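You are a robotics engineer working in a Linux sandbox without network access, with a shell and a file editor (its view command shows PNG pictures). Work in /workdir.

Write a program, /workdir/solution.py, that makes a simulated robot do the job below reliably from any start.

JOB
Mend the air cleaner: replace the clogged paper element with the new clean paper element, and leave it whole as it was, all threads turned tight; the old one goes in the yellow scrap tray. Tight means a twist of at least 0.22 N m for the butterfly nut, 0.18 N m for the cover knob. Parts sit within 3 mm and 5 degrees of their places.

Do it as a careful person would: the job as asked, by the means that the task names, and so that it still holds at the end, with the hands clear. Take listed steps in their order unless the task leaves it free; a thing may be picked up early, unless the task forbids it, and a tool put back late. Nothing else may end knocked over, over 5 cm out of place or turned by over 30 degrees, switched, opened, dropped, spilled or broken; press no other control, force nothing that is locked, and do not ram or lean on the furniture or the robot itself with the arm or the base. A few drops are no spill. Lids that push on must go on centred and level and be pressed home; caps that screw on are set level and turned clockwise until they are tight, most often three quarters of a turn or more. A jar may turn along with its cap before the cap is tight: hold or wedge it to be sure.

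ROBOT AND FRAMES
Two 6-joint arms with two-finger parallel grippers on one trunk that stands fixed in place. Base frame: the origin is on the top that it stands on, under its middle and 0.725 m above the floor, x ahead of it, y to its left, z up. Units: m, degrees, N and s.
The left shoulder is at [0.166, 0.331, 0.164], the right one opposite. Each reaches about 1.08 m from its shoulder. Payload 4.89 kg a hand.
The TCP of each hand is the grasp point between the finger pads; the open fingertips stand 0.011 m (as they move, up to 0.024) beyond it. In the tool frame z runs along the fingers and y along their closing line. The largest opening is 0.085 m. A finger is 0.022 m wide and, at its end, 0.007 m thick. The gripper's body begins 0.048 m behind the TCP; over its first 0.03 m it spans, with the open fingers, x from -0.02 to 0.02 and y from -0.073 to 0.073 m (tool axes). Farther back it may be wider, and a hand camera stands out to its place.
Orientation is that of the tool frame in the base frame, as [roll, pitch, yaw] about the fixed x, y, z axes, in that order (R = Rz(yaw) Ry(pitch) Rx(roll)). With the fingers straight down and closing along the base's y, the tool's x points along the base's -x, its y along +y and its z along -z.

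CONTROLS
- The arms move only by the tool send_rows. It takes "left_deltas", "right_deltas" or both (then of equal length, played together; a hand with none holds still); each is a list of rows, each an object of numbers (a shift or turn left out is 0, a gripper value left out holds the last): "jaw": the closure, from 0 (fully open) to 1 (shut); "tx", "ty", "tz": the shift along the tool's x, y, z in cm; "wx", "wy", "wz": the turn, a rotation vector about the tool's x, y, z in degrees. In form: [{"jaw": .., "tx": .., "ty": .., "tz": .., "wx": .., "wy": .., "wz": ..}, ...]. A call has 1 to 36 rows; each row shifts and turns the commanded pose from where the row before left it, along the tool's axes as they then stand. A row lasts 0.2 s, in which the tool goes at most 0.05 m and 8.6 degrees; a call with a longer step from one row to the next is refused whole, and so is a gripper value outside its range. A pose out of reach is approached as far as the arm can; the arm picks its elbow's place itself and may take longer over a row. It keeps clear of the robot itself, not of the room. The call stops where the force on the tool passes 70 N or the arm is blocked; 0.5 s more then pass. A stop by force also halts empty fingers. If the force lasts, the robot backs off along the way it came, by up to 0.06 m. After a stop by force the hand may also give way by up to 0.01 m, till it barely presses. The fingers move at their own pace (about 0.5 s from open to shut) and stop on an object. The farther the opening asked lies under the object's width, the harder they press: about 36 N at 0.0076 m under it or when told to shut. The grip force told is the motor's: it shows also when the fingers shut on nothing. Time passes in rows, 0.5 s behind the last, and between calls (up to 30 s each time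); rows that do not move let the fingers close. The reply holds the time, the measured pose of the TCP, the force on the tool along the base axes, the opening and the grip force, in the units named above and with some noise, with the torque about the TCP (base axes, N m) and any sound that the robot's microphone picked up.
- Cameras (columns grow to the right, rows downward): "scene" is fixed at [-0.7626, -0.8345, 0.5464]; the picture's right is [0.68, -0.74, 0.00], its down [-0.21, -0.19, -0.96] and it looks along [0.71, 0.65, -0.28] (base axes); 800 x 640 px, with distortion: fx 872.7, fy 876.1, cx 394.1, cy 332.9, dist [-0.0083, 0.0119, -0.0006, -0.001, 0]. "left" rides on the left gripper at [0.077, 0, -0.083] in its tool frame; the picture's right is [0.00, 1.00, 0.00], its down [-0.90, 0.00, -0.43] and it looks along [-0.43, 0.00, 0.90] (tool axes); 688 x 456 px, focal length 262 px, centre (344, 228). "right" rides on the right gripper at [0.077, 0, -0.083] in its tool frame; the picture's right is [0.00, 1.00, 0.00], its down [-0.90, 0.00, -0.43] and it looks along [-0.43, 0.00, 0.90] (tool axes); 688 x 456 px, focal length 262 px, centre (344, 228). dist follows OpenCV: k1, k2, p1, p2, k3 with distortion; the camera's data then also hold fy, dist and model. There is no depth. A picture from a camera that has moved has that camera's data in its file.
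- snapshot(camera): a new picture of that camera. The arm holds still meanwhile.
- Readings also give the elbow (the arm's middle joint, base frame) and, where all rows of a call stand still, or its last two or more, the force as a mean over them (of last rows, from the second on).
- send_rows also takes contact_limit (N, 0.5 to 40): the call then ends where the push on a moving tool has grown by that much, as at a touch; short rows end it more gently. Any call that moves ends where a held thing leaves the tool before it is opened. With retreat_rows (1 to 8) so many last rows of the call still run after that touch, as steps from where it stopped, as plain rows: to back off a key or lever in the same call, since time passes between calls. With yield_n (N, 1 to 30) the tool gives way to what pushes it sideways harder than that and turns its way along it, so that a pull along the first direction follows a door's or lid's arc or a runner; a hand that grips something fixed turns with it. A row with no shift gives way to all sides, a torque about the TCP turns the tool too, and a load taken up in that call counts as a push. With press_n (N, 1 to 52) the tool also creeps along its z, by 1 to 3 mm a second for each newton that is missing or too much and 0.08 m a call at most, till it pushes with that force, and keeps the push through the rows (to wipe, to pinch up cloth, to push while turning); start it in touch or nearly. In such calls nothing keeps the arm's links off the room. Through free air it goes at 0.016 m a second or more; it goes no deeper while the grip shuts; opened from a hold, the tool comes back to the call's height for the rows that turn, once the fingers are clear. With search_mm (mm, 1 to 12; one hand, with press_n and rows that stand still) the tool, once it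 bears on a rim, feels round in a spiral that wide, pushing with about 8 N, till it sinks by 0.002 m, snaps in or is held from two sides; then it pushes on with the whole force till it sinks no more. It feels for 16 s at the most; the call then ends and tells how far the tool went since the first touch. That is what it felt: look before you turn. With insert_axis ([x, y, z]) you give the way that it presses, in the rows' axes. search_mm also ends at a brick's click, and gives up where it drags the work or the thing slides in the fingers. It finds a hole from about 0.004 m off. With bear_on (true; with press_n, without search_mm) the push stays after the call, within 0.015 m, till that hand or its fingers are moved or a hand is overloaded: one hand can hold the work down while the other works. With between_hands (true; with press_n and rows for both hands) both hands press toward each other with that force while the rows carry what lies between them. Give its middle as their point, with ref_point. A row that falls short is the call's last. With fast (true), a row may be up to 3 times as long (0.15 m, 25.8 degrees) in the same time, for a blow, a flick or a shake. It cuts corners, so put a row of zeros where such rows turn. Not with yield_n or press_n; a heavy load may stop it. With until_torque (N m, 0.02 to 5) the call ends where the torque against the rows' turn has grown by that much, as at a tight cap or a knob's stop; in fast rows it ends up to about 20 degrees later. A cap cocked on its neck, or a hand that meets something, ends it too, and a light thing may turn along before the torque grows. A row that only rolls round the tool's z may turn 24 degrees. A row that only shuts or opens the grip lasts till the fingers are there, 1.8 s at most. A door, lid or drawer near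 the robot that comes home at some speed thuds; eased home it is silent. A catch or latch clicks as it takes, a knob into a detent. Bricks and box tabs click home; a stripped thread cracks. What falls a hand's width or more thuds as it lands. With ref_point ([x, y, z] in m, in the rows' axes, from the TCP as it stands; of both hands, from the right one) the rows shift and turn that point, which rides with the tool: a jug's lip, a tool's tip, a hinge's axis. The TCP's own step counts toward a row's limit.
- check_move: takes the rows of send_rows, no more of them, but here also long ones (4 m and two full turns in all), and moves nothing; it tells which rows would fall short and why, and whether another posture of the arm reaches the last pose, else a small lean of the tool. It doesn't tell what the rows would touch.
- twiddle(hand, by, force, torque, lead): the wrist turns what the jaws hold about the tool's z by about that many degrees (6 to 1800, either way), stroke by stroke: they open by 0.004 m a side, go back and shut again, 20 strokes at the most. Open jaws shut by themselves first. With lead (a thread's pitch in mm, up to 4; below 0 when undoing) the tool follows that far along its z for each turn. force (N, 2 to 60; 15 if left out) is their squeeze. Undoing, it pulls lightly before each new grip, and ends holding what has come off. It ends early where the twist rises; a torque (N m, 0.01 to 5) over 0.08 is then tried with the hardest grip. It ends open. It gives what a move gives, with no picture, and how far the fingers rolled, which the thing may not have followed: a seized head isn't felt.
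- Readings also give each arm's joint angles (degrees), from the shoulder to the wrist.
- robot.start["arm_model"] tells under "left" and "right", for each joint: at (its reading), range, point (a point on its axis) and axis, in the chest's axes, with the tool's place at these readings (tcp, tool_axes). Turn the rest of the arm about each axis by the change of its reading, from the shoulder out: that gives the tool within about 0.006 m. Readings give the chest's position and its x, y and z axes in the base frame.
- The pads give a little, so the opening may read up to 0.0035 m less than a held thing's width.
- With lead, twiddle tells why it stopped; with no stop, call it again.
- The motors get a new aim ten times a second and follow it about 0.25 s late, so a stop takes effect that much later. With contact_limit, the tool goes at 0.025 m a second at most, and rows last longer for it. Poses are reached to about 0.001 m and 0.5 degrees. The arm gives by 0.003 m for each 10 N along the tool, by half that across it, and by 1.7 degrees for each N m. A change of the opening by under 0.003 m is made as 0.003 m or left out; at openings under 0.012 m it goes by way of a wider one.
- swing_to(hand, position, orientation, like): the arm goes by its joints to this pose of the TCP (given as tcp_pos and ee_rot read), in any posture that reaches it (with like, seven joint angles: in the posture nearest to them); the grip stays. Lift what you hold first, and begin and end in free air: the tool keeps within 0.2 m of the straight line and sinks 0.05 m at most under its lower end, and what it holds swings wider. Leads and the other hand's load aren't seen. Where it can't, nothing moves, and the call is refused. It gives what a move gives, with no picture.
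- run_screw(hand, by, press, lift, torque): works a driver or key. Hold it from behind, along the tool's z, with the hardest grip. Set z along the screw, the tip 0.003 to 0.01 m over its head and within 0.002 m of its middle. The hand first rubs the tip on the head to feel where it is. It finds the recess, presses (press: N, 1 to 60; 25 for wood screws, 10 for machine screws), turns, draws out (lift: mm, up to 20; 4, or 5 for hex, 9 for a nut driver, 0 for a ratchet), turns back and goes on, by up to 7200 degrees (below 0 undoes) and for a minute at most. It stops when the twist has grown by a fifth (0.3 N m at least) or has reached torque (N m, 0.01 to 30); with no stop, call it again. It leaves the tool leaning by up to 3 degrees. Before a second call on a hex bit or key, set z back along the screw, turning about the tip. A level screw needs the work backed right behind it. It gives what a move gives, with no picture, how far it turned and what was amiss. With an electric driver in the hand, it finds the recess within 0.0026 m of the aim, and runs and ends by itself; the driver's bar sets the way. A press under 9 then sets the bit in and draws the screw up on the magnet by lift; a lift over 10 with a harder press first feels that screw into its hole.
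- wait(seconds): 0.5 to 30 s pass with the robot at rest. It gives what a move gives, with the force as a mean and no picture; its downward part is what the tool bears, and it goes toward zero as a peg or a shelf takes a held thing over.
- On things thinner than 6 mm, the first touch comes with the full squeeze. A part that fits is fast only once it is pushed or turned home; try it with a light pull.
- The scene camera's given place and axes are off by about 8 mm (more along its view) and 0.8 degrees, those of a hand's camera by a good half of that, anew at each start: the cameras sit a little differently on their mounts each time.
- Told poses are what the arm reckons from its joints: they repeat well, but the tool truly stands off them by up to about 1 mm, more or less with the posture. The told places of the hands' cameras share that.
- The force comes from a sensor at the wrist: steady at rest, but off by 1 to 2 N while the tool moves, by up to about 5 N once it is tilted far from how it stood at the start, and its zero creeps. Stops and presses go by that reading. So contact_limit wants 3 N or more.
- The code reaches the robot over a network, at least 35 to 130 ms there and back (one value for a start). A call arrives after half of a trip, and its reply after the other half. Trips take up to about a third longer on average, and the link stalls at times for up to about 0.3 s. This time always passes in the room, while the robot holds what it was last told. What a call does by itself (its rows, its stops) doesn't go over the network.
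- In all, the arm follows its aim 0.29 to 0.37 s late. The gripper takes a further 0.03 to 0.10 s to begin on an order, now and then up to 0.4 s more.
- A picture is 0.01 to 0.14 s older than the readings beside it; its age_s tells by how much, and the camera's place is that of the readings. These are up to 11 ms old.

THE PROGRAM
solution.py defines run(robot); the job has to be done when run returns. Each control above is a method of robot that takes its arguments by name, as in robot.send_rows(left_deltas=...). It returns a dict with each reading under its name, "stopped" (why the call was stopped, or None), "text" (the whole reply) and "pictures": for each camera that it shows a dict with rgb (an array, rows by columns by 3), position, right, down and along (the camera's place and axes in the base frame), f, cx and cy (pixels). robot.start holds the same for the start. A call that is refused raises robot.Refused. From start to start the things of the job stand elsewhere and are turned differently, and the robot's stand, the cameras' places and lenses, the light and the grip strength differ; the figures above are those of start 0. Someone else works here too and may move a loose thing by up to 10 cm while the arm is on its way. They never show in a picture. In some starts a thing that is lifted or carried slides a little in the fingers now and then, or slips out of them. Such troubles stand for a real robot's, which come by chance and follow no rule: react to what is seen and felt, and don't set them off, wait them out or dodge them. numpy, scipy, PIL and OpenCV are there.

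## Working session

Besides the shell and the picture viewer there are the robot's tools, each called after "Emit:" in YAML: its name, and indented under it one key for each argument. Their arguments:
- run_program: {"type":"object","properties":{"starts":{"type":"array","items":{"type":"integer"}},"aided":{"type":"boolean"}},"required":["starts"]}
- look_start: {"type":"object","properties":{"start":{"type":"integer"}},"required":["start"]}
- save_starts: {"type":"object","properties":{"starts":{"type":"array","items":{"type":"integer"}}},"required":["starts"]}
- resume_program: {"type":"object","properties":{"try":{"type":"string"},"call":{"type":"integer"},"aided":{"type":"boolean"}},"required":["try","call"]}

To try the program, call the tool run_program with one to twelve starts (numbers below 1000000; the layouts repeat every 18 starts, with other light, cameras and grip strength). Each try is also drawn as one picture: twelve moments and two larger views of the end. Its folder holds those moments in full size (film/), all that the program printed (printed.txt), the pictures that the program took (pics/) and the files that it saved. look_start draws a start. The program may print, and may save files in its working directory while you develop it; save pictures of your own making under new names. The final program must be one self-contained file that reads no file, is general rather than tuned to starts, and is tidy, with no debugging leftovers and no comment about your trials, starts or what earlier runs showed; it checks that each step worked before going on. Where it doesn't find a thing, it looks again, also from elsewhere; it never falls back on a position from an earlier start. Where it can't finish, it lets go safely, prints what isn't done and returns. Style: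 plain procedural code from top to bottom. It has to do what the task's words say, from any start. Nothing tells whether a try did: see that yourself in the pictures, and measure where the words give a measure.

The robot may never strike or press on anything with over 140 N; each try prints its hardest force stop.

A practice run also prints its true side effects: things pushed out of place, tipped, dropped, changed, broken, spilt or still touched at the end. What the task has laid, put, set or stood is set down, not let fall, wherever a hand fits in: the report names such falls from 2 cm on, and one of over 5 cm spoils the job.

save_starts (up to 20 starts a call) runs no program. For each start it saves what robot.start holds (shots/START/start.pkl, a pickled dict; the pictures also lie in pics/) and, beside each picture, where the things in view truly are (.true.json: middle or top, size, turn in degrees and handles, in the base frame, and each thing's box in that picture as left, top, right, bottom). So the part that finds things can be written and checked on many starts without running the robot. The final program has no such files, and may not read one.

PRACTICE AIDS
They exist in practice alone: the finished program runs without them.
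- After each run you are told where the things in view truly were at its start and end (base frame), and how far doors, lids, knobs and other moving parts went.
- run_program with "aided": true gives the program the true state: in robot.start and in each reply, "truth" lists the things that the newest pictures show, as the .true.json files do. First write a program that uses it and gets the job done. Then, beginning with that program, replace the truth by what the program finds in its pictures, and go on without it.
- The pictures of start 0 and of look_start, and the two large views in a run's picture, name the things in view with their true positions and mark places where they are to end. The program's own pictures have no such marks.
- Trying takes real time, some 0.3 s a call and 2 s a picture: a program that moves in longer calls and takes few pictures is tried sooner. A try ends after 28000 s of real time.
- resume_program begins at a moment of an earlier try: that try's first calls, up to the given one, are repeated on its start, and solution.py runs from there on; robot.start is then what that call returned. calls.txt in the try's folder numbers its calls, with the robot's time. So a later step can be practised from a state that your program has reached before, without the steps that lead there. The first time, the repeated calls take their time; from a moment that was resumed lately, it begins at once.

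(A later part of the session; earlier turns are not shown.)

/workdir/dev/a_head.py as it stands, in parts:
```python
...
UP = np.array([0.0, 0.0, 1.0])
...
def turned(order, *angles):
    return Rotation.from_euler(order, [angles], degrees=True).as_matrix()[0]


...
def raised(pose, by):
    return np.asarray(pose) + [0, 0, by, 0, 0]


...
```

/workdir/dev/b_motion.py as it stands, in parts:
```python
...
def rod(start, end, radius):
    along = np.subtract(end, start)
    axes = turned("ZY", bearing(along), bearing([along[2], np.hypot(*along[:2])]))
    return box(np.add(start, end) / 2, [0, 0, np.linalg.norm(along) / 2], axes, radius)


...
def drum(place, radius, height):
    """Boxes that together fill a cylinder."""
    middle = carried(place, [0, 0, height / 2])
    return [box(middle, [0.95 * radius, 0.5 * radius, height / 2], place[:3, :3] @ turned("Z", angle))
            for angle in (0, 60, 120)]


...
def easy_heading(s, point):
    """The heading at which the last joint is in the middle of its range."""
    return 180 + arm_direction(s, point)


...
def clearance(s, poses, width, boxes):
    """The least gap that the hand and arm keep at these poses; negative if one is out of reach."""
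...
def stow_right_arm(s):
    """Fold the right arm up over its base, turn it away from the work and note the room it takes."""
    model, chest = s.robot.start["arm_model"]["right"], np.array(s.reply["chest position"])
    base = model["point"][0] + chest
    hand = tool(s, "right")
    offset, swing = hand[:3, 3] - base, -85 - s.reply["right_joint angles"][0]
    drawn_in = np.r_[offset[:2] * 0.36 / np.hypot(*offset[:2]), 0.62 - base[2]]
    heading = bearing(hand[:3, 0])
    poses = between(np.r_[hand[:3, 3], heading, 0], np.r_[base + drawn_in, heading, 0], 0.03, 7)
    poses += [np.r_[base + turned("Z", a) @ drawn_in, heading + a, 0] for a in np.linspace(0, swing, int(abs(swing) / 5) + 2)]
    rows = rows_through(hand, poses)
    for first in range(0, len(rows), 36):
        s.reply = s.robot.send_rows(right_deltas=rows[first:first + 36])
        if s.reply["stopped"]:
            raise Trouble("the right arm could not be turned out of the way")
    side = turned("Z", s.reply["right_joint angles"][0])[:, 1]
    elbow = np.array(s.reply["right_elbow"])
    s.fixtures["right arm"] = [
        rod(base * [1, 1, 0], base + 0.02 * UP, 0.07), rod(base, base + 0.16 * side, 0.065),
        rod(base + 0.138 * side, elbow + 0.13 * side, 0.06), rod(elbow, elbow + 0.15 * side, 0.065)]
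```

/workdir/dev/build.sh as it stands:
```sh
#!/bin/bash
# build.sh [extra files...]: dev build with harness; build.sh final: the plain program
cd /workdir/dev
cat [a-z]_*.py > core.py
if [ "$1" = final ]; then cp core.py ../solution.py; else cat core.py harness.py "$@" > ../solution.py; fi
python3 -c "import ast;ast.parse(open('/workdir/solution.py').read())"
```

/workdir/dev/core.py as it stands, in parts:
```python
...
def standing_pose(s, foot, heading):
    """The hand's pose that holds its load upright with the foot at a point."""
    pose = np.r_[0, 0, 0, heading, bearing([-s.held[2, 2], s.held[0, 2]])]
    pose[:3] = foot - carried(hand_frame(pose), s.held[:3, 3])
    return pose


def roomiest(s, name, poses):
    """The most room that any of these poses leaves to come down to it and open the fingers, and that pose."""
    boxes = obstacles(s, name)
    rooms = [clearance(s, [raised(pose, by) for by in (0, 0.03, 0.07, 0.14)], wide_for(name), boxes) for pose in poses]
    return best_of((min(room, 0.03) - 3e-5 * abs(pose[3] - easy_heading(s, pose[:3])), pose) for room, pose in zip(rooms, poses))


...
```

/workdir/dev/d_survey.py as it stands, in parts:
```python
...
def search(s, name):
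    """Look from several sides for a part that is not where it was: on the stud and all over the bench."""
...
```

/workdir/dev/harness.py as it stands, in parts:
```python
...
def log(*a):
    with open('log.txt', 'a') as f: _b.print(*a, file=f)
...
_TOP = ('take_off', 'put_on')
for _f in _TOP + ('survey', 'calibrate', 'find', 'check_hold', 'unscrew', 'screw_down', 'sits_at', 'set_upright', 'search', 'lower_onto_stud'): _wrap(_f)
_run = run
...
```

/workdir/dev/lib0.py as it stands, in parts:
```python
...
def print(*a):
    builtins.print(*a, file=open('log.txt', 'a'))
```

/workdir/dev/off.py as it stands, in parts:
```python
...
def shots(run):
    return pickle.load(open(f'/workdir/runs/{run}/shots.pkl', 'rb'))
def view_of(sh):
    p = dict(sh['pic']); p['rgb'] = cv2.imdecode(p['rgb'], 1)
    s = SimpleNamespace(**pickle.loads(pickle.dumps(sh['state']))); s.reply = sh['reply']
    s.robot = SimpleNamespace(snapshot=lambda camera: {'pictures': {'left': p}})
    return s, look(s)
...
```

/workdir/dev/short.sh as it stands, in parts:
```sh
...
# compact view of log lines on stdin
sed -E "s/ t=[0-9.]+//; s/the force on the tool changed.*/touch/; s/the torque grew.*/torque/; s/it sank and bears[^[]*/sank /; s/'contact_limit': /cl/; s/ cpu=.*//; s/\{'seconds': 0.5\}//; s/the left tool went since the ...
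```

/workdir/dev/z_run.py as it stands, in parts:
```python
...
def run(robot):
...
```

Emit:
run_program:
  starts: [1,2,3,4,6,7,9,13,14,16]
  aided: true

```text
start 1: the program ran to its end; ended at 548 s after 325 calls; force stops 0; side effects: air clogged was dropped, not set down; picture: runs/018_start1/film.png
truly, at the start (base frame, m): clean paper element middle [0.185, 0.173, 0.026], turned 133.0 degrees; cleaner cover middle [0.02, 0.12, 0.081], turned -90.0 degrees; cover knob middle [0.02, 0.12, 0.146], turned -90.0 degrees; yellow scrap tray middle [0.17, -0.27, 0.015], turned -90.0 degrees; air cleaner leaflet middle [0.399, 0.197, 0.133], turned -100.0 degrees
truly, at the end (base frame, m): clean paper element middle [0.185, 0.173, 0.026], turned 133.0 degrees; foam sleeve middle [0.099, -0.14, 0.023], turned -61.0 degrees; element lid middle [0.259, -0.12, 0.007], turned -73.0 degrees; rubber seal middle [0.14, -0.099, 0.005], turned -114.0 degrees; cleaner cover middle [0.4, -0.22, 0.055], turned -70.0 degrees; butterfly nut middle [0.18, -0.039, 0.009], turned -142.0 degrees; cover knob middle [0.2, 0.041, 0.01], turned -156.0 degrees; clogged paper element middle [0.148, -0.263, 0.036], turned 107.0 degrees; air scrap top [0.17, -0.27, 0.004], turned -90.0 degrees; yellow scrap tray middle [0.17, -0.27, 0.015], turned -90.0 degrees
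Trouble: the hand was stopped on its way: None
Trouble: the hand was stopped on its way: None
Trouble: the hand was stopped on its way: None
Trouble: the hand was stopped on its way: None
Trouble: the hand was stopped on its way: None
Trouble: the hand was stopped on its way: None
<run_path>.Trouble: gave up on the old element

start 2: the program ran to its end; ended at 571 s after 340 calls; force stops 0; side effects: air clogged was dropped, not set down; picture: runs/018_start2/film.png
truly, at the start (base frame, m): clean paper element middle [0.118, -0.015, 0.026], turned 137.0 degrees; cleaner cover middle [0.07, 0.12, 0.081], turned -90.0 degrees; cover knob middle [0.07, 0.12, 0.146], turned -90.0 degrees; air scrap top [0.22, -0.27, 0.004], turned -90.0 degrees; air cleaner leaflet middle [0.426, 0.208, 0.133], turned -88.0 degrees
truly, at the end (base frame, m): clean paper element middle [0.118, -0.015, 0.026], turned 137.0 degrees; foam sleeve middle [0.1, -0.14, 0.023], turned -71.0 degrees; element lid middle [0.261, -0.08, 0.007], turned -82.0 degrees; rubber seal middle [0.26, 0.18, 0.005], turned 7.0 degrees; cleaner cover middle [0.421, -0.18, 0.055], turned -54.0 degrees; butterfly nut middle [0.24, 0.039, 0.009], turned -69.0 degrees; cover knob middle [0.22, 0.12, 0.01], turned -177.0 degrees; clogged paper element middle [0.242, -0.27, 0.03], turned -73.0 degrees; air scrap top [0.22, -0.27, 0.004], turned -90.0 degrees; yellow scrap tray middle [0.22, -0.27, 0.015], turned -90.0 degrees
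Trouble: the hand was stopped on its way: stopped in row 23 (left hand): the held thing left the tool; the commanded pose is now the measured one
Trouble: the hand was stopped on its way: None
Trouble: the hand was stopped on its way: None
Trouble: the hand was stopped on its way: None
Trouble: the hand was stopped on its way: None
Trouble: the hand was stopped on its way: None
Trouble: the hand was stopped on its way: None
<run_path>.Trouble: gave up on the old element

start 3: the program ran to its end; ended at 549 s after 324 calls; force stops 0; side effects: air clogged was dropped, not set down; picture: runs/018_start3/film.png
truly, at the start (base frame, m): clean paper element middle [0.274, -0.058, 0.026], turned -104.0 degrees; cleaner cover middle [0.02, 0.12, 0.081], turned -90.0 degrees; cover knob middle [0.02, 0.12, 0.146], turned -90.0 degrees; air cleaner leaflet middle [0.358, 0.281, 0.133], turned -101.0 degrees
truly, at the end (base frame, m): clean paper element middle [0.274, -0.058, 0.026], turned -104.0 degrees; foam sleeve middle [0.44, -0.059, 0.023], turned -118.0 degrees; element lid middle [0.1, -0.12, 0.007], turned -149.0 degrees; rubber seal middle [0.159, -0.081, 0.005], turned 9.0 degrees; cleaner cover middle [0.399, -0.24, 0.055], turned -71.0 degrees; butterfly nut middle [0.18, 0.021, 0.009], turned -137.0 degrees; cover knob middle [0.16, 0.122, 0.01], turned -154.0 degrees; clogged paper element middle [0.151, -0.236, 0.036], turned 107.0 degrees; air scrap top [0.171, -0.27, 0.004], turned -90.0 degrees; yellow scrap tray middle [0.171, -0.27, 0.015], turned -90.0 degrees
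Trouble: the hand was stopped on its way: None
Trouble: the hand was stopped on its way: None
Trouble: the hand was stopped on its way: None
Trouble: the hand was stopped on its way: None
Trouble: the hand was stopped on its way: None
Trouble: the hand was stopped on its way: None
<run_path>.Trouble: gave up on the old element

start 4: the program ran to its end; ended at 470 s after 293 calls; force stops 0; side effects: air lid is still touched; picture: runs/018_start4/film.png
truly, at the start (base frame, m): clean paper element middle [0.139, 0.001, 0.026], turned 58.0 degrees; cleaner cover middle [0.02, 0.12, 0.081], turned -90.0 degrees; cover knob middle [0.02, 0.12, 0.146], turned -90.0 degrees; air cleaner leaflet middle [0.38, 0.252, 0.133], turned -101.0 degrees
truly, at the end (base frame, m): clean paper element middle [0.139, 0.001, 0.026], turned 58.0 degrees; foam sleeve middle [0.02, 0.12, 0.053], turned -79.0 degrees; element lid middle [0.019, 0.12, 0.166], turned -87.0 degrees; rubber seal middle [0.101, -0.258, 0.005], turned -153.0 degrees; cleaner cover middle [0.42, -0.259, 0.055], turned -70.0 degrees; cover knob middle [0.18, 0.121, 0.01], turned -152.0 degrees; clogged paper element middle [0.02, 0.12, 0.052], turned -86.0 degrees; air scrap top [0.196, -0.179, 0.004], turned -146.0 degrees; yellow scrap tray middle [0.196, -0.179, 0.015], turned -146.0 degrees; air cleaner leaflet middle [0.38, 0.252, 0.133], turned -101.0 degrees
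Trouble: there is no room to put the lid down
Trouble: there is no room to put the lid down
Trouble: there is no room to put the lid down
Trouble: there is no room to put the lid down
Trouble: there is no room to put the lid down
Trouble: there is no room to put the lid down
<run_path>.Trouble: gave up on the lid

start 6: the program ran to its end; ended at 561 s after 324 calls; force stops 0; side effects: air clogged was dropped, not set down; picture: runs/018_start6/film.png
truly, at the start (base frame, m): clean paper element middle [0.136, -0.1, 0.026], turned 109.0 degrees; cleaner cover middle [0.07, 0.12, 0.081], turned -90.0 degrees; cover knob middle [0.07, 0.12, 0.146], turned -90.0 degrees; air scrap top [0.22, -0.27, 0.004], turned -90.0 degrees; air cleaner leaflet middle [0.442, 0.204, 0.133], turned -97.0 degrees
truly, at the end (base frame, m): clean paper element middle [0.136, -0.1, 0.026], turned 109.0 degrees; foam sleeve middle [0.261, -0.101, 0.023], turned 156.0 degrees; element lid middle [0.28, 0.18, 0.007], turned -21.0 degrees; rubber seal middle [0.26, 0.061, 0.005], turned -69.0 degrees; cleaner cover middle [0.42, -0.22, 0.055], turned -79.0 degrees; butterfly nut middle [0.181, 0.02, 0.009], turned -167.0 degrees; cover knob middle [0.22, 0.121, 0.01], turned -177.0 degrees; clogged paper element middle [0.191, -0.272, 0.035], turned -93.0 degrees; air scrap top [0.22, -0.27, 0.004], turned -90.0 degrees; yellow scrap tray middle [0.22, -0.27, 0.015], turned -90.0 degrees
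Trouble: the hand was stopped on its way: None
Trouble: the hand was stopped on its way: None
Trouble: the hand was stopped on its way: None
Trouble: the hand was stopped on its way: None
Trouble: the hand was stopped on its way: None
Trouble: the hand was stopped on its way: None
<run_path>.Trouble: gave up on the old element

start 7: the program ran to its end; ended at 606 s after 328 calls; force stops 0; side effects: air clogged was dropped, not set down; picture: runs/018_start7/film.png
truly, at the start (base frame, m): clean paper element middle [0.102, -0.09, 0.026], turned 180.0 degrees; cleaner cover middle [0.02, 0.12, 0.081], turned -90.0 degrees; cover knob middle [0.02, 0.12, 0.146], turned -90.0 degrees; air scrap top [0.17, -0.27, 0.004], turned -90.0 degrees; air cleaner leaflet middle [0.238, 0.238, 0.133], turned -93.0 degrees
truly, at the end (base frame, m): clean paper element middle [0.102, -0.09, 0.026], turned 180.0 degrees; foam sleeve middle [0.259, -0.099, 0.023], turned -74.0 degrees; element lid middle [0.44, -0.259, 0.007], turned -98.0 degrees; rubber seal middle [0.38, -0.22, 0.005], turned -10.0 degrees; cleaner cover middle [0.44, -0.059, 0.055], turned -57.0 degrees; butterfly nut middle [0.319, -0.259, 0.009], turned -82.0 degrees; cover knob middle [0.32, -0.178, 0.01], turned -163.0 degrees; clogged paper element middle [0.173, -0.274, 0.03], turned -11.0 degrees; air scrap top [0.17, -0.27, 0.004], turned -90.0 degrees; yellow scrap tray middle [0.17, -0.27, 0.015], turned -90.0 degrees
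Trouble: the hand was stopped on its way: None
Trouble: the hand was stopped on its way: None
Trouble: the hand was stopped on its way: None
Trouble: the hand was stopped on its way: None
Trouble: the hand was stopped on its way: None
Trouble: the hand was stopped on its way: None
<run_path>.Trouble: gave up on the old element

start 9: the program ran to its end; ended at 539 s after 332 calls; force stops 0; side effects: air clogged was dropped, not set down; picture: runs/018_start9/film.png
truly, at the start (base frame, m): clean paper element middle [0.122, -0.025, 0.026], turned -77.0 degrees; cleaner cover middle [0.07, 0.12, 0.081], turned -90.0 degrees; cover knob middle [0.07, 0.12, 0.146], turned -90.0 degrees; air scrap top [0.22, -0.27, 0.004], turned -90.0 degrees; air cleaner leaflet middle [0.418, 0.177, 0.133], turned -91.0 degrees
truly, at the end (base frame, m): clean paper element middle [0.122, -0.025, 0.026], turned -77.0 degrees; foam sleeve middle [0.1, -0.16, 0.023], turned -68.0 degrees; element lid middle [0.24, -0.1, 0.007], turned -78.0 degrees; rubber seal middle [0.26, 0.18, 0.005], turned -23.0 degrees; cleaner cover middle [0.42, -0.22, 0.055], turned -75.0 degrees; butterfly nut middle [0.24, 0.04, 0.009], turned -69.0 degrees; cover knob middle [0.22, 0.119, 0.01], turned -177.0 degrees; clogged paper element middle [0.237, -0.269, 0.03], turned -69.0 degrees; air scrap top [0.22, -0.27, 0.004], turned -90.0 degrees; yellow scrap tray middle [0.22, -0.27, 0.015], turned -90.0 degrees
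Trouble: the hand was stopped on its way: None
Trouble: the hand was stopped on its way: None
Trouble: the hand was stopped on its way: None
Trouble: the hand was stopped on its way: None
Trouble: there is no clear way for the hand
Trouble: there is no clear way for the hand
<run_path>.Trouble: gave up on the old element

start 13: the program ran to its end; ended at 849 s after 469 calls; force stops 0; side effects: none; picture: runs/018_start13/film.png
truly, at the start (base frame, m): clean paper element middle [0.122, 0.213, 0.026], turned 164.0 degrees; cleaner cover middle [0.02, 0.17, 0.081], turned -90.0 degrees; cover knob middle [0.02, 0.17, 0.146], turned -90.0 degrees; air scrap top [0.17, -0.22, 0.004], turned -90.0 degrees
truly, at the end (base frame, m): foam sleeve middle [0.02, 0.17, 0.053], turned -97.0 degrees; element lid middle [0.02, 0.17, 0.085], turned -116.0 degrees; rubber seal middle [0.216, -0.133, 0.011], turned -58.0 degrees; cleaner cover middle [0.4, -0.239, 0.055], turned -76.0 degrees; butterfly nut middle [0.18, 0.02, 0.009], turned -78.0 degrees; cover knob middle [0.18, 0.1, 0.01], turned 176.0 degrees; clogged paper element middle [0.172, -0.22, 0.03], turned -46.0 degrees; air scrap top [0.17, -0.22, 0.004], turned -90.0 degrees; yellow scrap tray middle [0.17, -0.22, 0.015], turned -90.0 degrees
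Trouble: the lid could not be lifted: stopped in row 3 (left hand): the held thing left the tool; the commanded pose is now the measured one
Trouble: the hand was stopped on its way: stopped in row 15 (left hand): the held thing left the tool; the commanded pose is now the measured one
Trouble: the seal is nowhere to be seen
Trouble: the seal is nowhere to be seen
Trouble: the seal is nowhere to be seen
Trouble: the seal is nowhere to be seen
Trouble: the seal is nowhere to be seen
<run_path>.Trouble: gave up on the seal

start 14: the program ran to its end; ended at 502 s after 295 calls; force stops 0; side effects: air lid is still touched; picture: runs/018_start14/film.png
truly, at the start (base frame, m): clean paper element middle [0.222, -0.125, 0.026], turned -71.0 degrees; cleaner cover middle [0.02, 0.12, 0.081], turned -90.0 degrees; cover knob middle [0.02, 0.12, 0.146], turned -90.0 degrees; air scrap top [0.17, -0.27, 0.004], turned -90.0 degrees; air cleaner leaflet middle [0.244, 0.225, 0.133], turned -92.0 degrees
truly, at the end (base frame, m): clean paper element middle [0.222, -0.125, 0.026], turned -71.0 degrees; foam sleeve middle [0.02, 0.12, 0.053], turned -90.0 degrees; element lid middle [0.02, 0.12, 0.165], turned -89.0 degrees; rubber seal middle [0.278, -0.26, 0.005], turned -19.0 degrees; cleaner cover middle [0.398, -0.239, 0.055], turned -71.0 degrees; butterfly nut middle [0.439, -0.08, 0.009], turned 177.0 degrees; cover knob middle [0.101, -0.118, 0.01], turned 121.0 degrees; clogged paper element middle [0.02, 0.12, 0.052], turned -90.0 degrees; air scrap top [0.17, -0.27, 0.004], turned -90.0 degrees; air cleaner leaflet middle [0.244, 0.225, 0.133], turned -92.0 degrees
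Trouble: there is no room to put the lid down
Trouble: there is no room to put the lid down
Trouble: there is no room to put the lid down
Trouble: there is no room to put the lid down
Trouble: there is no room to put the lid down
Trouble: there is no room to put the lid down
<run_path>.Trouble: gave up on the lid

start 16: the program ran to its end; ended at 575 s after 325 calls; force stops 0; side effects: air clogged was dropped, not set down; picture: runs/018_start16/film.png
truly, at the start (base frame, m): clean paper element middle [0.128, 0.15, 0.026], turned -6.0 degrees; cleaner cover middle [0.02, 0.12, 0.081], turned -90.0 degrees; cover knob middle [0.02, 0.12, 0.146], turned -90.0 degrees; air scrap top [0.17, -0.27, 0.004], turned -90.0 degrees
truly, at the end (base frame, m): clean paper element middle [0.128, 0.15, 0.026], turned -6.0 degrees; foam sleeve middle [0.281, -0.16, 0.023], turned -159.0 degrees; element lid middle [0.2, -0.139, 0.007], turned -78.0 degrees; rubber seal middle [0.18, -0.081, 0.005], turned 40.0 degrees; cleaner cover middle [0.401, -0.26, 0.055], turned -71.0 degrees; butterfly nut middle [0.161, 0.041, 0.009], turned -48.0 degrees; cover knob middle [0.141, -0.118, 0.01], turned 155.0 degrees; clogged paper element middle [0.16, -0.306, 0.035], turned -94.0 degrees; air scrap top [0.17, -0.27, 0.004], turned -90.0 degrees; yellow scrap tray middle [0.17, -0.27, 0.015], turned -90.0 degrees
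Trouble: the hand was stopped on its way: None
Trouble: the hand was stopped on its way: None
Trouble: the hand was stopped on its way: None
Trouble: the hand was stopped on its way: None
Trouble: the hand was stopped on its way: None
Trouble: the hand was stopped on its way: None
<run_path>.Trouble: gave up on the old element
```

```bash
cd /workdir; cat > dev/rep.py <<'E'
"""rep.py NNN: what is unusual in the logs of a run."""
import sys, glob, re
for f in sorted(glob.glob(f'/workdir/runs/{sys.argv[1]}_*/log.txt'), key=lambda f: int(re.search(r'start(\d+)', f)[1])):
    out = []; last = ''
    for l in open(f):
        l = re.sub(r' +', ' ', re.sub(r' cpu=.*', '', l.strip()))
        if '>>' in l: last = l
        if '!!' in l or 'MOVED' in l or 'Error' in l: out.append(l[:150])
        elif l.startswith('.'):
            m = re.search(r"""\[['"].*""", l)
            if m and 'since the first touch' not in m[0]: out.append(l.split()[0] + ' ' + m[0][:130])
        elif m := re.search(r'err=\[([^]]*)\] true tilt=(\d+).*age=0', l):
            e = [abs(float(x)) for x in m[1].split()]
            if ('check_hold' in l or 'find' in l or 'search' in l or 'sits_at' in l) and (max(e[:2]) > 2.2 or e[2] > 2.8 or int(m[2]) > 3): out.append(re.sub(r'c=\[[^]]*\] | yaw=-?\d+| age=0', '', l)[:150])
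    print(f.split('/')[3], 'last:', last)
    for o in out[:int(sys.argv[2]) if len(sys.argv) > 2 else 8]: print('   ', o)
E
python3 dev/rep.py 018
```

```text
018_start1 last: [303] >> take_off old element
    .312 ['left hand out of reach, approached as far as the arm can: row 16 (row 16: the arm would meet the other arm; short by 0.014 m and
    [312] !! take_off old element: Trouble('the hand was stopped on its way: None')
    .315 ['left hand out of reach, approached as far as the arm can: row 7 (row 7: the arm would meet the other arm; short by 0.007 m and 6
    .316 ['heard: thud']
    .317 ['left hand out of reach, approached as far as the arm can: row 1 (row 1: the arm would meet the other arm; short by 0.02 m and 0.
    [317] !! search old element: Trouble('the hand was stopped on its way: None')
    .319 ['left hand out of reach, approached as far as the arm can: row 1 (row 1: the arm would meet the other arm; short by 0.02 m and 0.
    [319] !! search old element: Trouble('the hand was stopped on its way: None')
018_start2 last: [319] >> take_off old element
    .138 ['heard: thud']
    [138] !! take_off cover: Trouble('the hand was stopped on its way: stopped in row 23 (left hand): the held thing left the tool; the commanded pose is 
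    [139] !! check_hold None: Trouble('the cover is no longer in the fingers')
    .328 ['left hand out of reach, approached as far as the arm can: row 16 (row 16: the arm would meet the other arm; short by 0.02 m and 
    [328] !! take_off old element: Trouble('the hand was stopped on its way: None')
    .330 ['left hand out of reach, approached as far as the arm can: row 5 (row 5: the arm would meet the other arm; short by 0.007 m and 4
    .331 ['heard: thud']
    .332 ['left hand out of reach, approached as far as the arm can: row 1 (row 1: the arm would meet the other arm; short by 0.02 m and 0.
018_start3 last: [303] >> take_off old element
    .312 ['left hand out of reach, approached as far as the arm can: row 16 (row 16: the arm would meet the other arm; short by 0.022 m and
    [312] !! take_off old element: Trouble('the hand was stopped on its way: None')
    .314 ['left hand out of reach, approached as far as the arm can: row 6 (row 6: the arm would meet the other arm; short by 0.008 m and 6
    .315 ['heard: thud']
    .316 ['left hand out of reach, approached as far as the arm can: row 1 (row 1: the arm would meet the other arm; short by 0.02 m and 0.
    [316] !! search old element: Trouble('the hand was stopped on its way: None')
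    .318 ['left hand out of reach, approached as far as the arm can: row 1 (row 1: the arm would meet the other arm; short by 0.02 m and 0.
    [318] !! search old element: Trouble('the hand was stopped on its way: None')
018_start4 last: [292] >> take_off lid
    [282] check_hold lid -> 0.444 tilt=0.2 err=[ 1. -0.5 -3.1] true tilt=0.0 held=[-0.2 -0. 29. ]
    [282] !! take_off lid: Trouble('there is no room to put the lid down')
    [283] check_hold lid -> 0.6187 tilt=0.3 err=[ 1.2 -1.4 -2.9] true tilt=0.0 held=[-1. -0.1 28.8]
    [285] !! take_off lid: Trouble('there is no room to put the lid down')
    [287] !! take_off lid: Trouble('there is no room to put the lid down')
    [289] !! take_off lid: Trouble('there is no room to put the lid down')
    [291] !! take_off lid: Trouble('there is no room to put the lid down')
    [293] !! take_off lid: Trouble('there is no room to put the lid down')
018_start6 last: [303] >> take_off old element
    .312 ['left hand out of reach, approached as far as the arm can: row 16 (row 16: the arm would meet the other arm; short by 0.02 m and 
    [312] !! take_off old element: Trouble('the hand was stopped on its way: None')
    .314 ['left hand out of reach, approached as far as the arm can: row 8 (row 8: the arm would meet the other arm; short by 0.01 m and 6.
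    .316 ['left hand out of reach, approached as far as the arm can: row 1 (row 1: the arm would meet the other arm; short by 0.02 m and 0.
    [316] !! search old element: Trouble('the hand was stopped on its way: None')
    .318 ['left hand out of reach, approached as far as the arm can: row 1 (row 1: the arm would meet the other arm; short by 0.02 m and 0.
    [318] !! search old element: Trouble('the hand was stopped on its way: None')
    .320 ['left hand out of reach, approached as far as the arm can: row 1 (row 1: the arm would meet the other arm; short by 0.02 m and 0.
018_start7 last: [318] >> take_off old element
    .312 ['left hand out of reach, approached as far as the arm can: row 16 (row 16: the arm would meet the other arm; short by 0.019 m and
    [312] !! take_off old element: Trouble('the hand was stopped on its way: None')
    .314 ['the right upper arm leant on something, up to 21 N', 'heard: thud']
    .315 ['the right upper arm leant on something, up to 18 N']
    [318] search old element -> tilt=0.0 err=[ 0.8 -4. -4. ] true tilt=0.0
    .320 ['left hand out of reach, approached as far as the arm can: row 13 (row 13: the arm would meet the other arm; short by 0.007 m and
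    [320] !! take_off old element: Trouble('the hand was stopped on its way: None')
    .322 ['left hand out of reach, approached as far as the arm can: row 4 (row 4: the arm would meet the other arm; short by 0.012 m and 6
018_start9 last: [326] >> take_off old element
    .312 ['left hand out of reach, approached as far as the arm can: row 17 (row 17: the arm would meet the other arm; short by 0.023 m and
    [312] !! take_off old element: Trouble('the hand was stopped on its way: None')
    [317] check_hold old element -> 0.7843 tilt=53.4 err=[-0.4 -0.3 -0.5] true tilt=55.0 held=[-27. -0.1 39.5]
    .318 ['left hand out of reach, approached as far as the arm can: row 7 (row 7: the arm would meet the other arm; short by 0.011 m and 6
    [318] !! take_off old element: Trouble('the hand was stopped on its way: None')
    [319] check_hold old element -> 0.8181 tilt=26.3 err=[-0.4 0.5 -0.7] true tilt=28.0 held=[-26.5 0.2 39.6]
    [322] check_hold old element -> 0.7839 tilt=53.7 err=[-0.4 0.3 -0.4] true tilt=55.0 held=[-27. -0.2 39.5]
    .323 ['left hand out of reach, approached as far as the arm can: row 7 (row 7: the arm would meet the other arm; short by 0.01 m and 5.
018_start13 last: [383] >> put_on seal
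    [280] !! take_off lid: Trouble('the lid could not be lifted: stopped in row 3 (left hand): the held thing left the tool; the commanded pose is now the
    [281] !! check_hold None: Trouble('the lid is no longer in the fingers')
    [357] check_hold foam -> 0.3635 tilt=0.4 err=[-0.4 -0.9 11.8] true tilt=0.0 held=[-22.1 -0.2 32.8]
    [359] check_hold foam -> 0.3715 tilt=0.4 err=[ 0.6 -0.9 12.3] true tilt=1.0 held=[-22. -0.2 33.1]
    .392 ['heard: thud, thud']
    [392] !! lower_onto_stud None: Trouble('the hand was stopped on its way: stopped in row 15 (left hand): the held thing left the tool; the commanded po
    [393] !! check_hold None: Trouble('the seal is no longer in the fingers')
    [409] !! search seal: Trouble('the seal is nowhere to be seen')
018_start14 last: [293] >> take_off lid
    [143] find cover -> 1.0 tilt=0.0 err=[ 2.3 -0.7 0. ] true tilt=0.0
    [268] check_hold seal -> 0.5668 tilt=0.4 err=[ 2.3 -0.5 -0. ] true tilt=0.0 held=[-1.4 0.3 26. ]
    [281] !! take_off lid: Trouble('there is no room to put the lid down')
    [284] !! take_off lid: Trouble('there is no room to put the lid down')
    [286] !! take_off lid: Trouble('there is no room to put the lid down')
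    [289] !! take_off lid: Trouble('there is no room to put the lid down')
    [292] !! take_off lid: Trouble('there is no room to put the lid down')
    [295] !! take_off lid: Trouble('there is no room to put the lid down')
018_start16 last: [303] >> take_off old element
    .312 ['left hand out of reach, approached as far as the arm can: row 16 (row 16: the arm would meet the other arm; short by 0.012 m and
    [312] !! take_off old element: Trouble('the hand was stopped on its way: None')
    .315 ['left hand out of reach, approached as far as the arm can: row 7 (row 7: the arm would meet the other arm; short by 0.007 m and 6
    .316 ['heard: thud']
    .317 ['left hand out of reach, approached as far as the arm can: row 1 (row 1: the arm would meet the other arm; short by 0.02 m and 0.
    [317] !! search old element: Trouble('the hand was stopped on its way: None')
    .319 ['left hand out of reach, approached as far as the arm can: row 1 (row 1: the arm would meet the other arm; short by 0.02 m and 0.
    [319] !! search old element: Trouble('the hand was stopped on its way: None')
```

```bash
cd /workdir/dev
python3 - <<'E'
p='b_motion.py'; t=open(p).read()
t=t.replace('-85 - s.reply','-150 - s.reply').replace('offset[:2] * 0.36 / np.hypot(*offset[:2]), 0.62 - base[2]','offset[:2] * 0.2 / np.hypot(*offset[:2]), 0.7 - base[2]')
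old=t[t.index('    s.fixtures["right arm"]'):]
t=t.replace(old,'''    s.fixtures["right arm"] = [rod(*ends, 0.095) for ends in (
        (base * [1, 1, 0], base), (base, base + 0.14 * side), (base + 0.14 * side, elbow + 0.13 * side),
        (elbow + 0.13 * side, elbow), (elbow, base + 0.8 * UP))]


''')
open(p,'w').write(t)
E
./build.sh; cat > t2.py <<'E'
from off import *
def fix(s):
    base = np.array([.06, -.42, .164]); R = turned('Z', -150); side = R[:, 1]; elbow = base - .096 * R[:, 0] + .414 * UP
    s.fixtures["right arm"] = [rod(*ends, 0.095) for ends in ((base * [1, 1, 0], base), (base, base + 0.14 * side), (base + 0.14 * side, elbow + 0.13 * side), (elbow + 0.13 * side, elbow), (elbow, base + 0.8 * UP))]
if __name__ == '__main__':
  rows = {}
  for run in ('018_start4', '018_start14'):
    sh = [x for x in shots(run) if x['state'] and x['state']['holding'] == 'knob'][0]
    s, v = view_of(sh); fix(s)
    for x in np.arange(0.52, -0.11, -0.04):
        line = ''
        for y in np.arange(0.2, -0.45, -0.025):
            foot = np.array([x, y, 0])
            room, pose = roomiest(s, 'knob', [standing_pose(s, foot, easy_heading(s, foot) + a) for a in range(-120, 121, 60)])
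            if room > 0.008: line += '#' if room > .02 else '+'
            elif room < -0.5: line += '.'
            else:
                groups = dict(s.fixtures, E=drum(s.places['new element'], .035, .052), C=drum(s.places['cover'], .045, .11))
                k = min(groups, key=lambda k: clearance(s, [raised(pose, by) for by in (0, .07, .14)], .057, np.array(groups[k])))
                line += {'leaflet': 'L', 'left base': 'l', 'base plate': 'p'}.get(k, k[0])
        rows.setdefault(round(x, 2), []).append(line)
  for x, r in rows.items(): print(f'{x:5.2f}', '   '.join(r))
E
python3 t2.py
```

```text
 0.52 LLLLLLLLLLLbbbbbbbbbbb....   bbbbbbbbbbbbbbbbbbbbbb....
 0.48 LLLLLLLLLLLLLL+#+++bbbb...   ################+++bbbb...
 0.44 LLLLLLLLLLLLLLL+++###++...   LLLLLLLL+++############...
 0.40 LLLLLLLLLLLLLLLLLL++####..   LLLLLLLLLLLL+###########..
 0.36 LLLLLLLLLLLLLLLLLLL######.   LLLLLLLLLLLLLL+##########.
 0.32 LLLLLLLLLLLLLLLLLL######+.   LLLLLLLLLLLLLLL+#########.
 0.28 LLLLLLLLLL+LLLtLt+#####+rr   LLLLLLLLLLLLLLLLL+#####+rr
 0.24 .LLLLLLLLE+tttttttt###+rrr   .LLLLLLLLLLLLLLLtttttttrrr
 0.20 ..##+++mmm#+tttttttt++rrrr   ..LLLLLLLLLLLLLLttttttrrrr
 0.16 ...###EEEEE+tttttttt+rrrrr   ...LLLLLLLLLLELEtttttrtrrr
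 0.12 ...+EEEEmEmmtmttttt+rrrrrr   ...LLCCLLmm++++ttttttrrrrr
 0.08 ....CCCmmmmmm++t+##+rrrrrr   ....CmCmmmmmm###++rtrrrrrr
 0.04 ....CCmmmmmmmm+####+rrrrrr   ....CCmmmmmmmm+####rrrrrrr
 0.00 ...CCCmCmmmmmmm+###+rrrrrr   ...CCCCCmmmmmmm+###+rrrrrr
-0.04 ...CCCmmmmmmmmmm####+rrrrr   ...CCCmmmmmmmmmm####+rrrrr
-0.08 ..++mmmmmmmmmmmm######+mmm   ..++mmmmmmmmmmmm######+mmm
```

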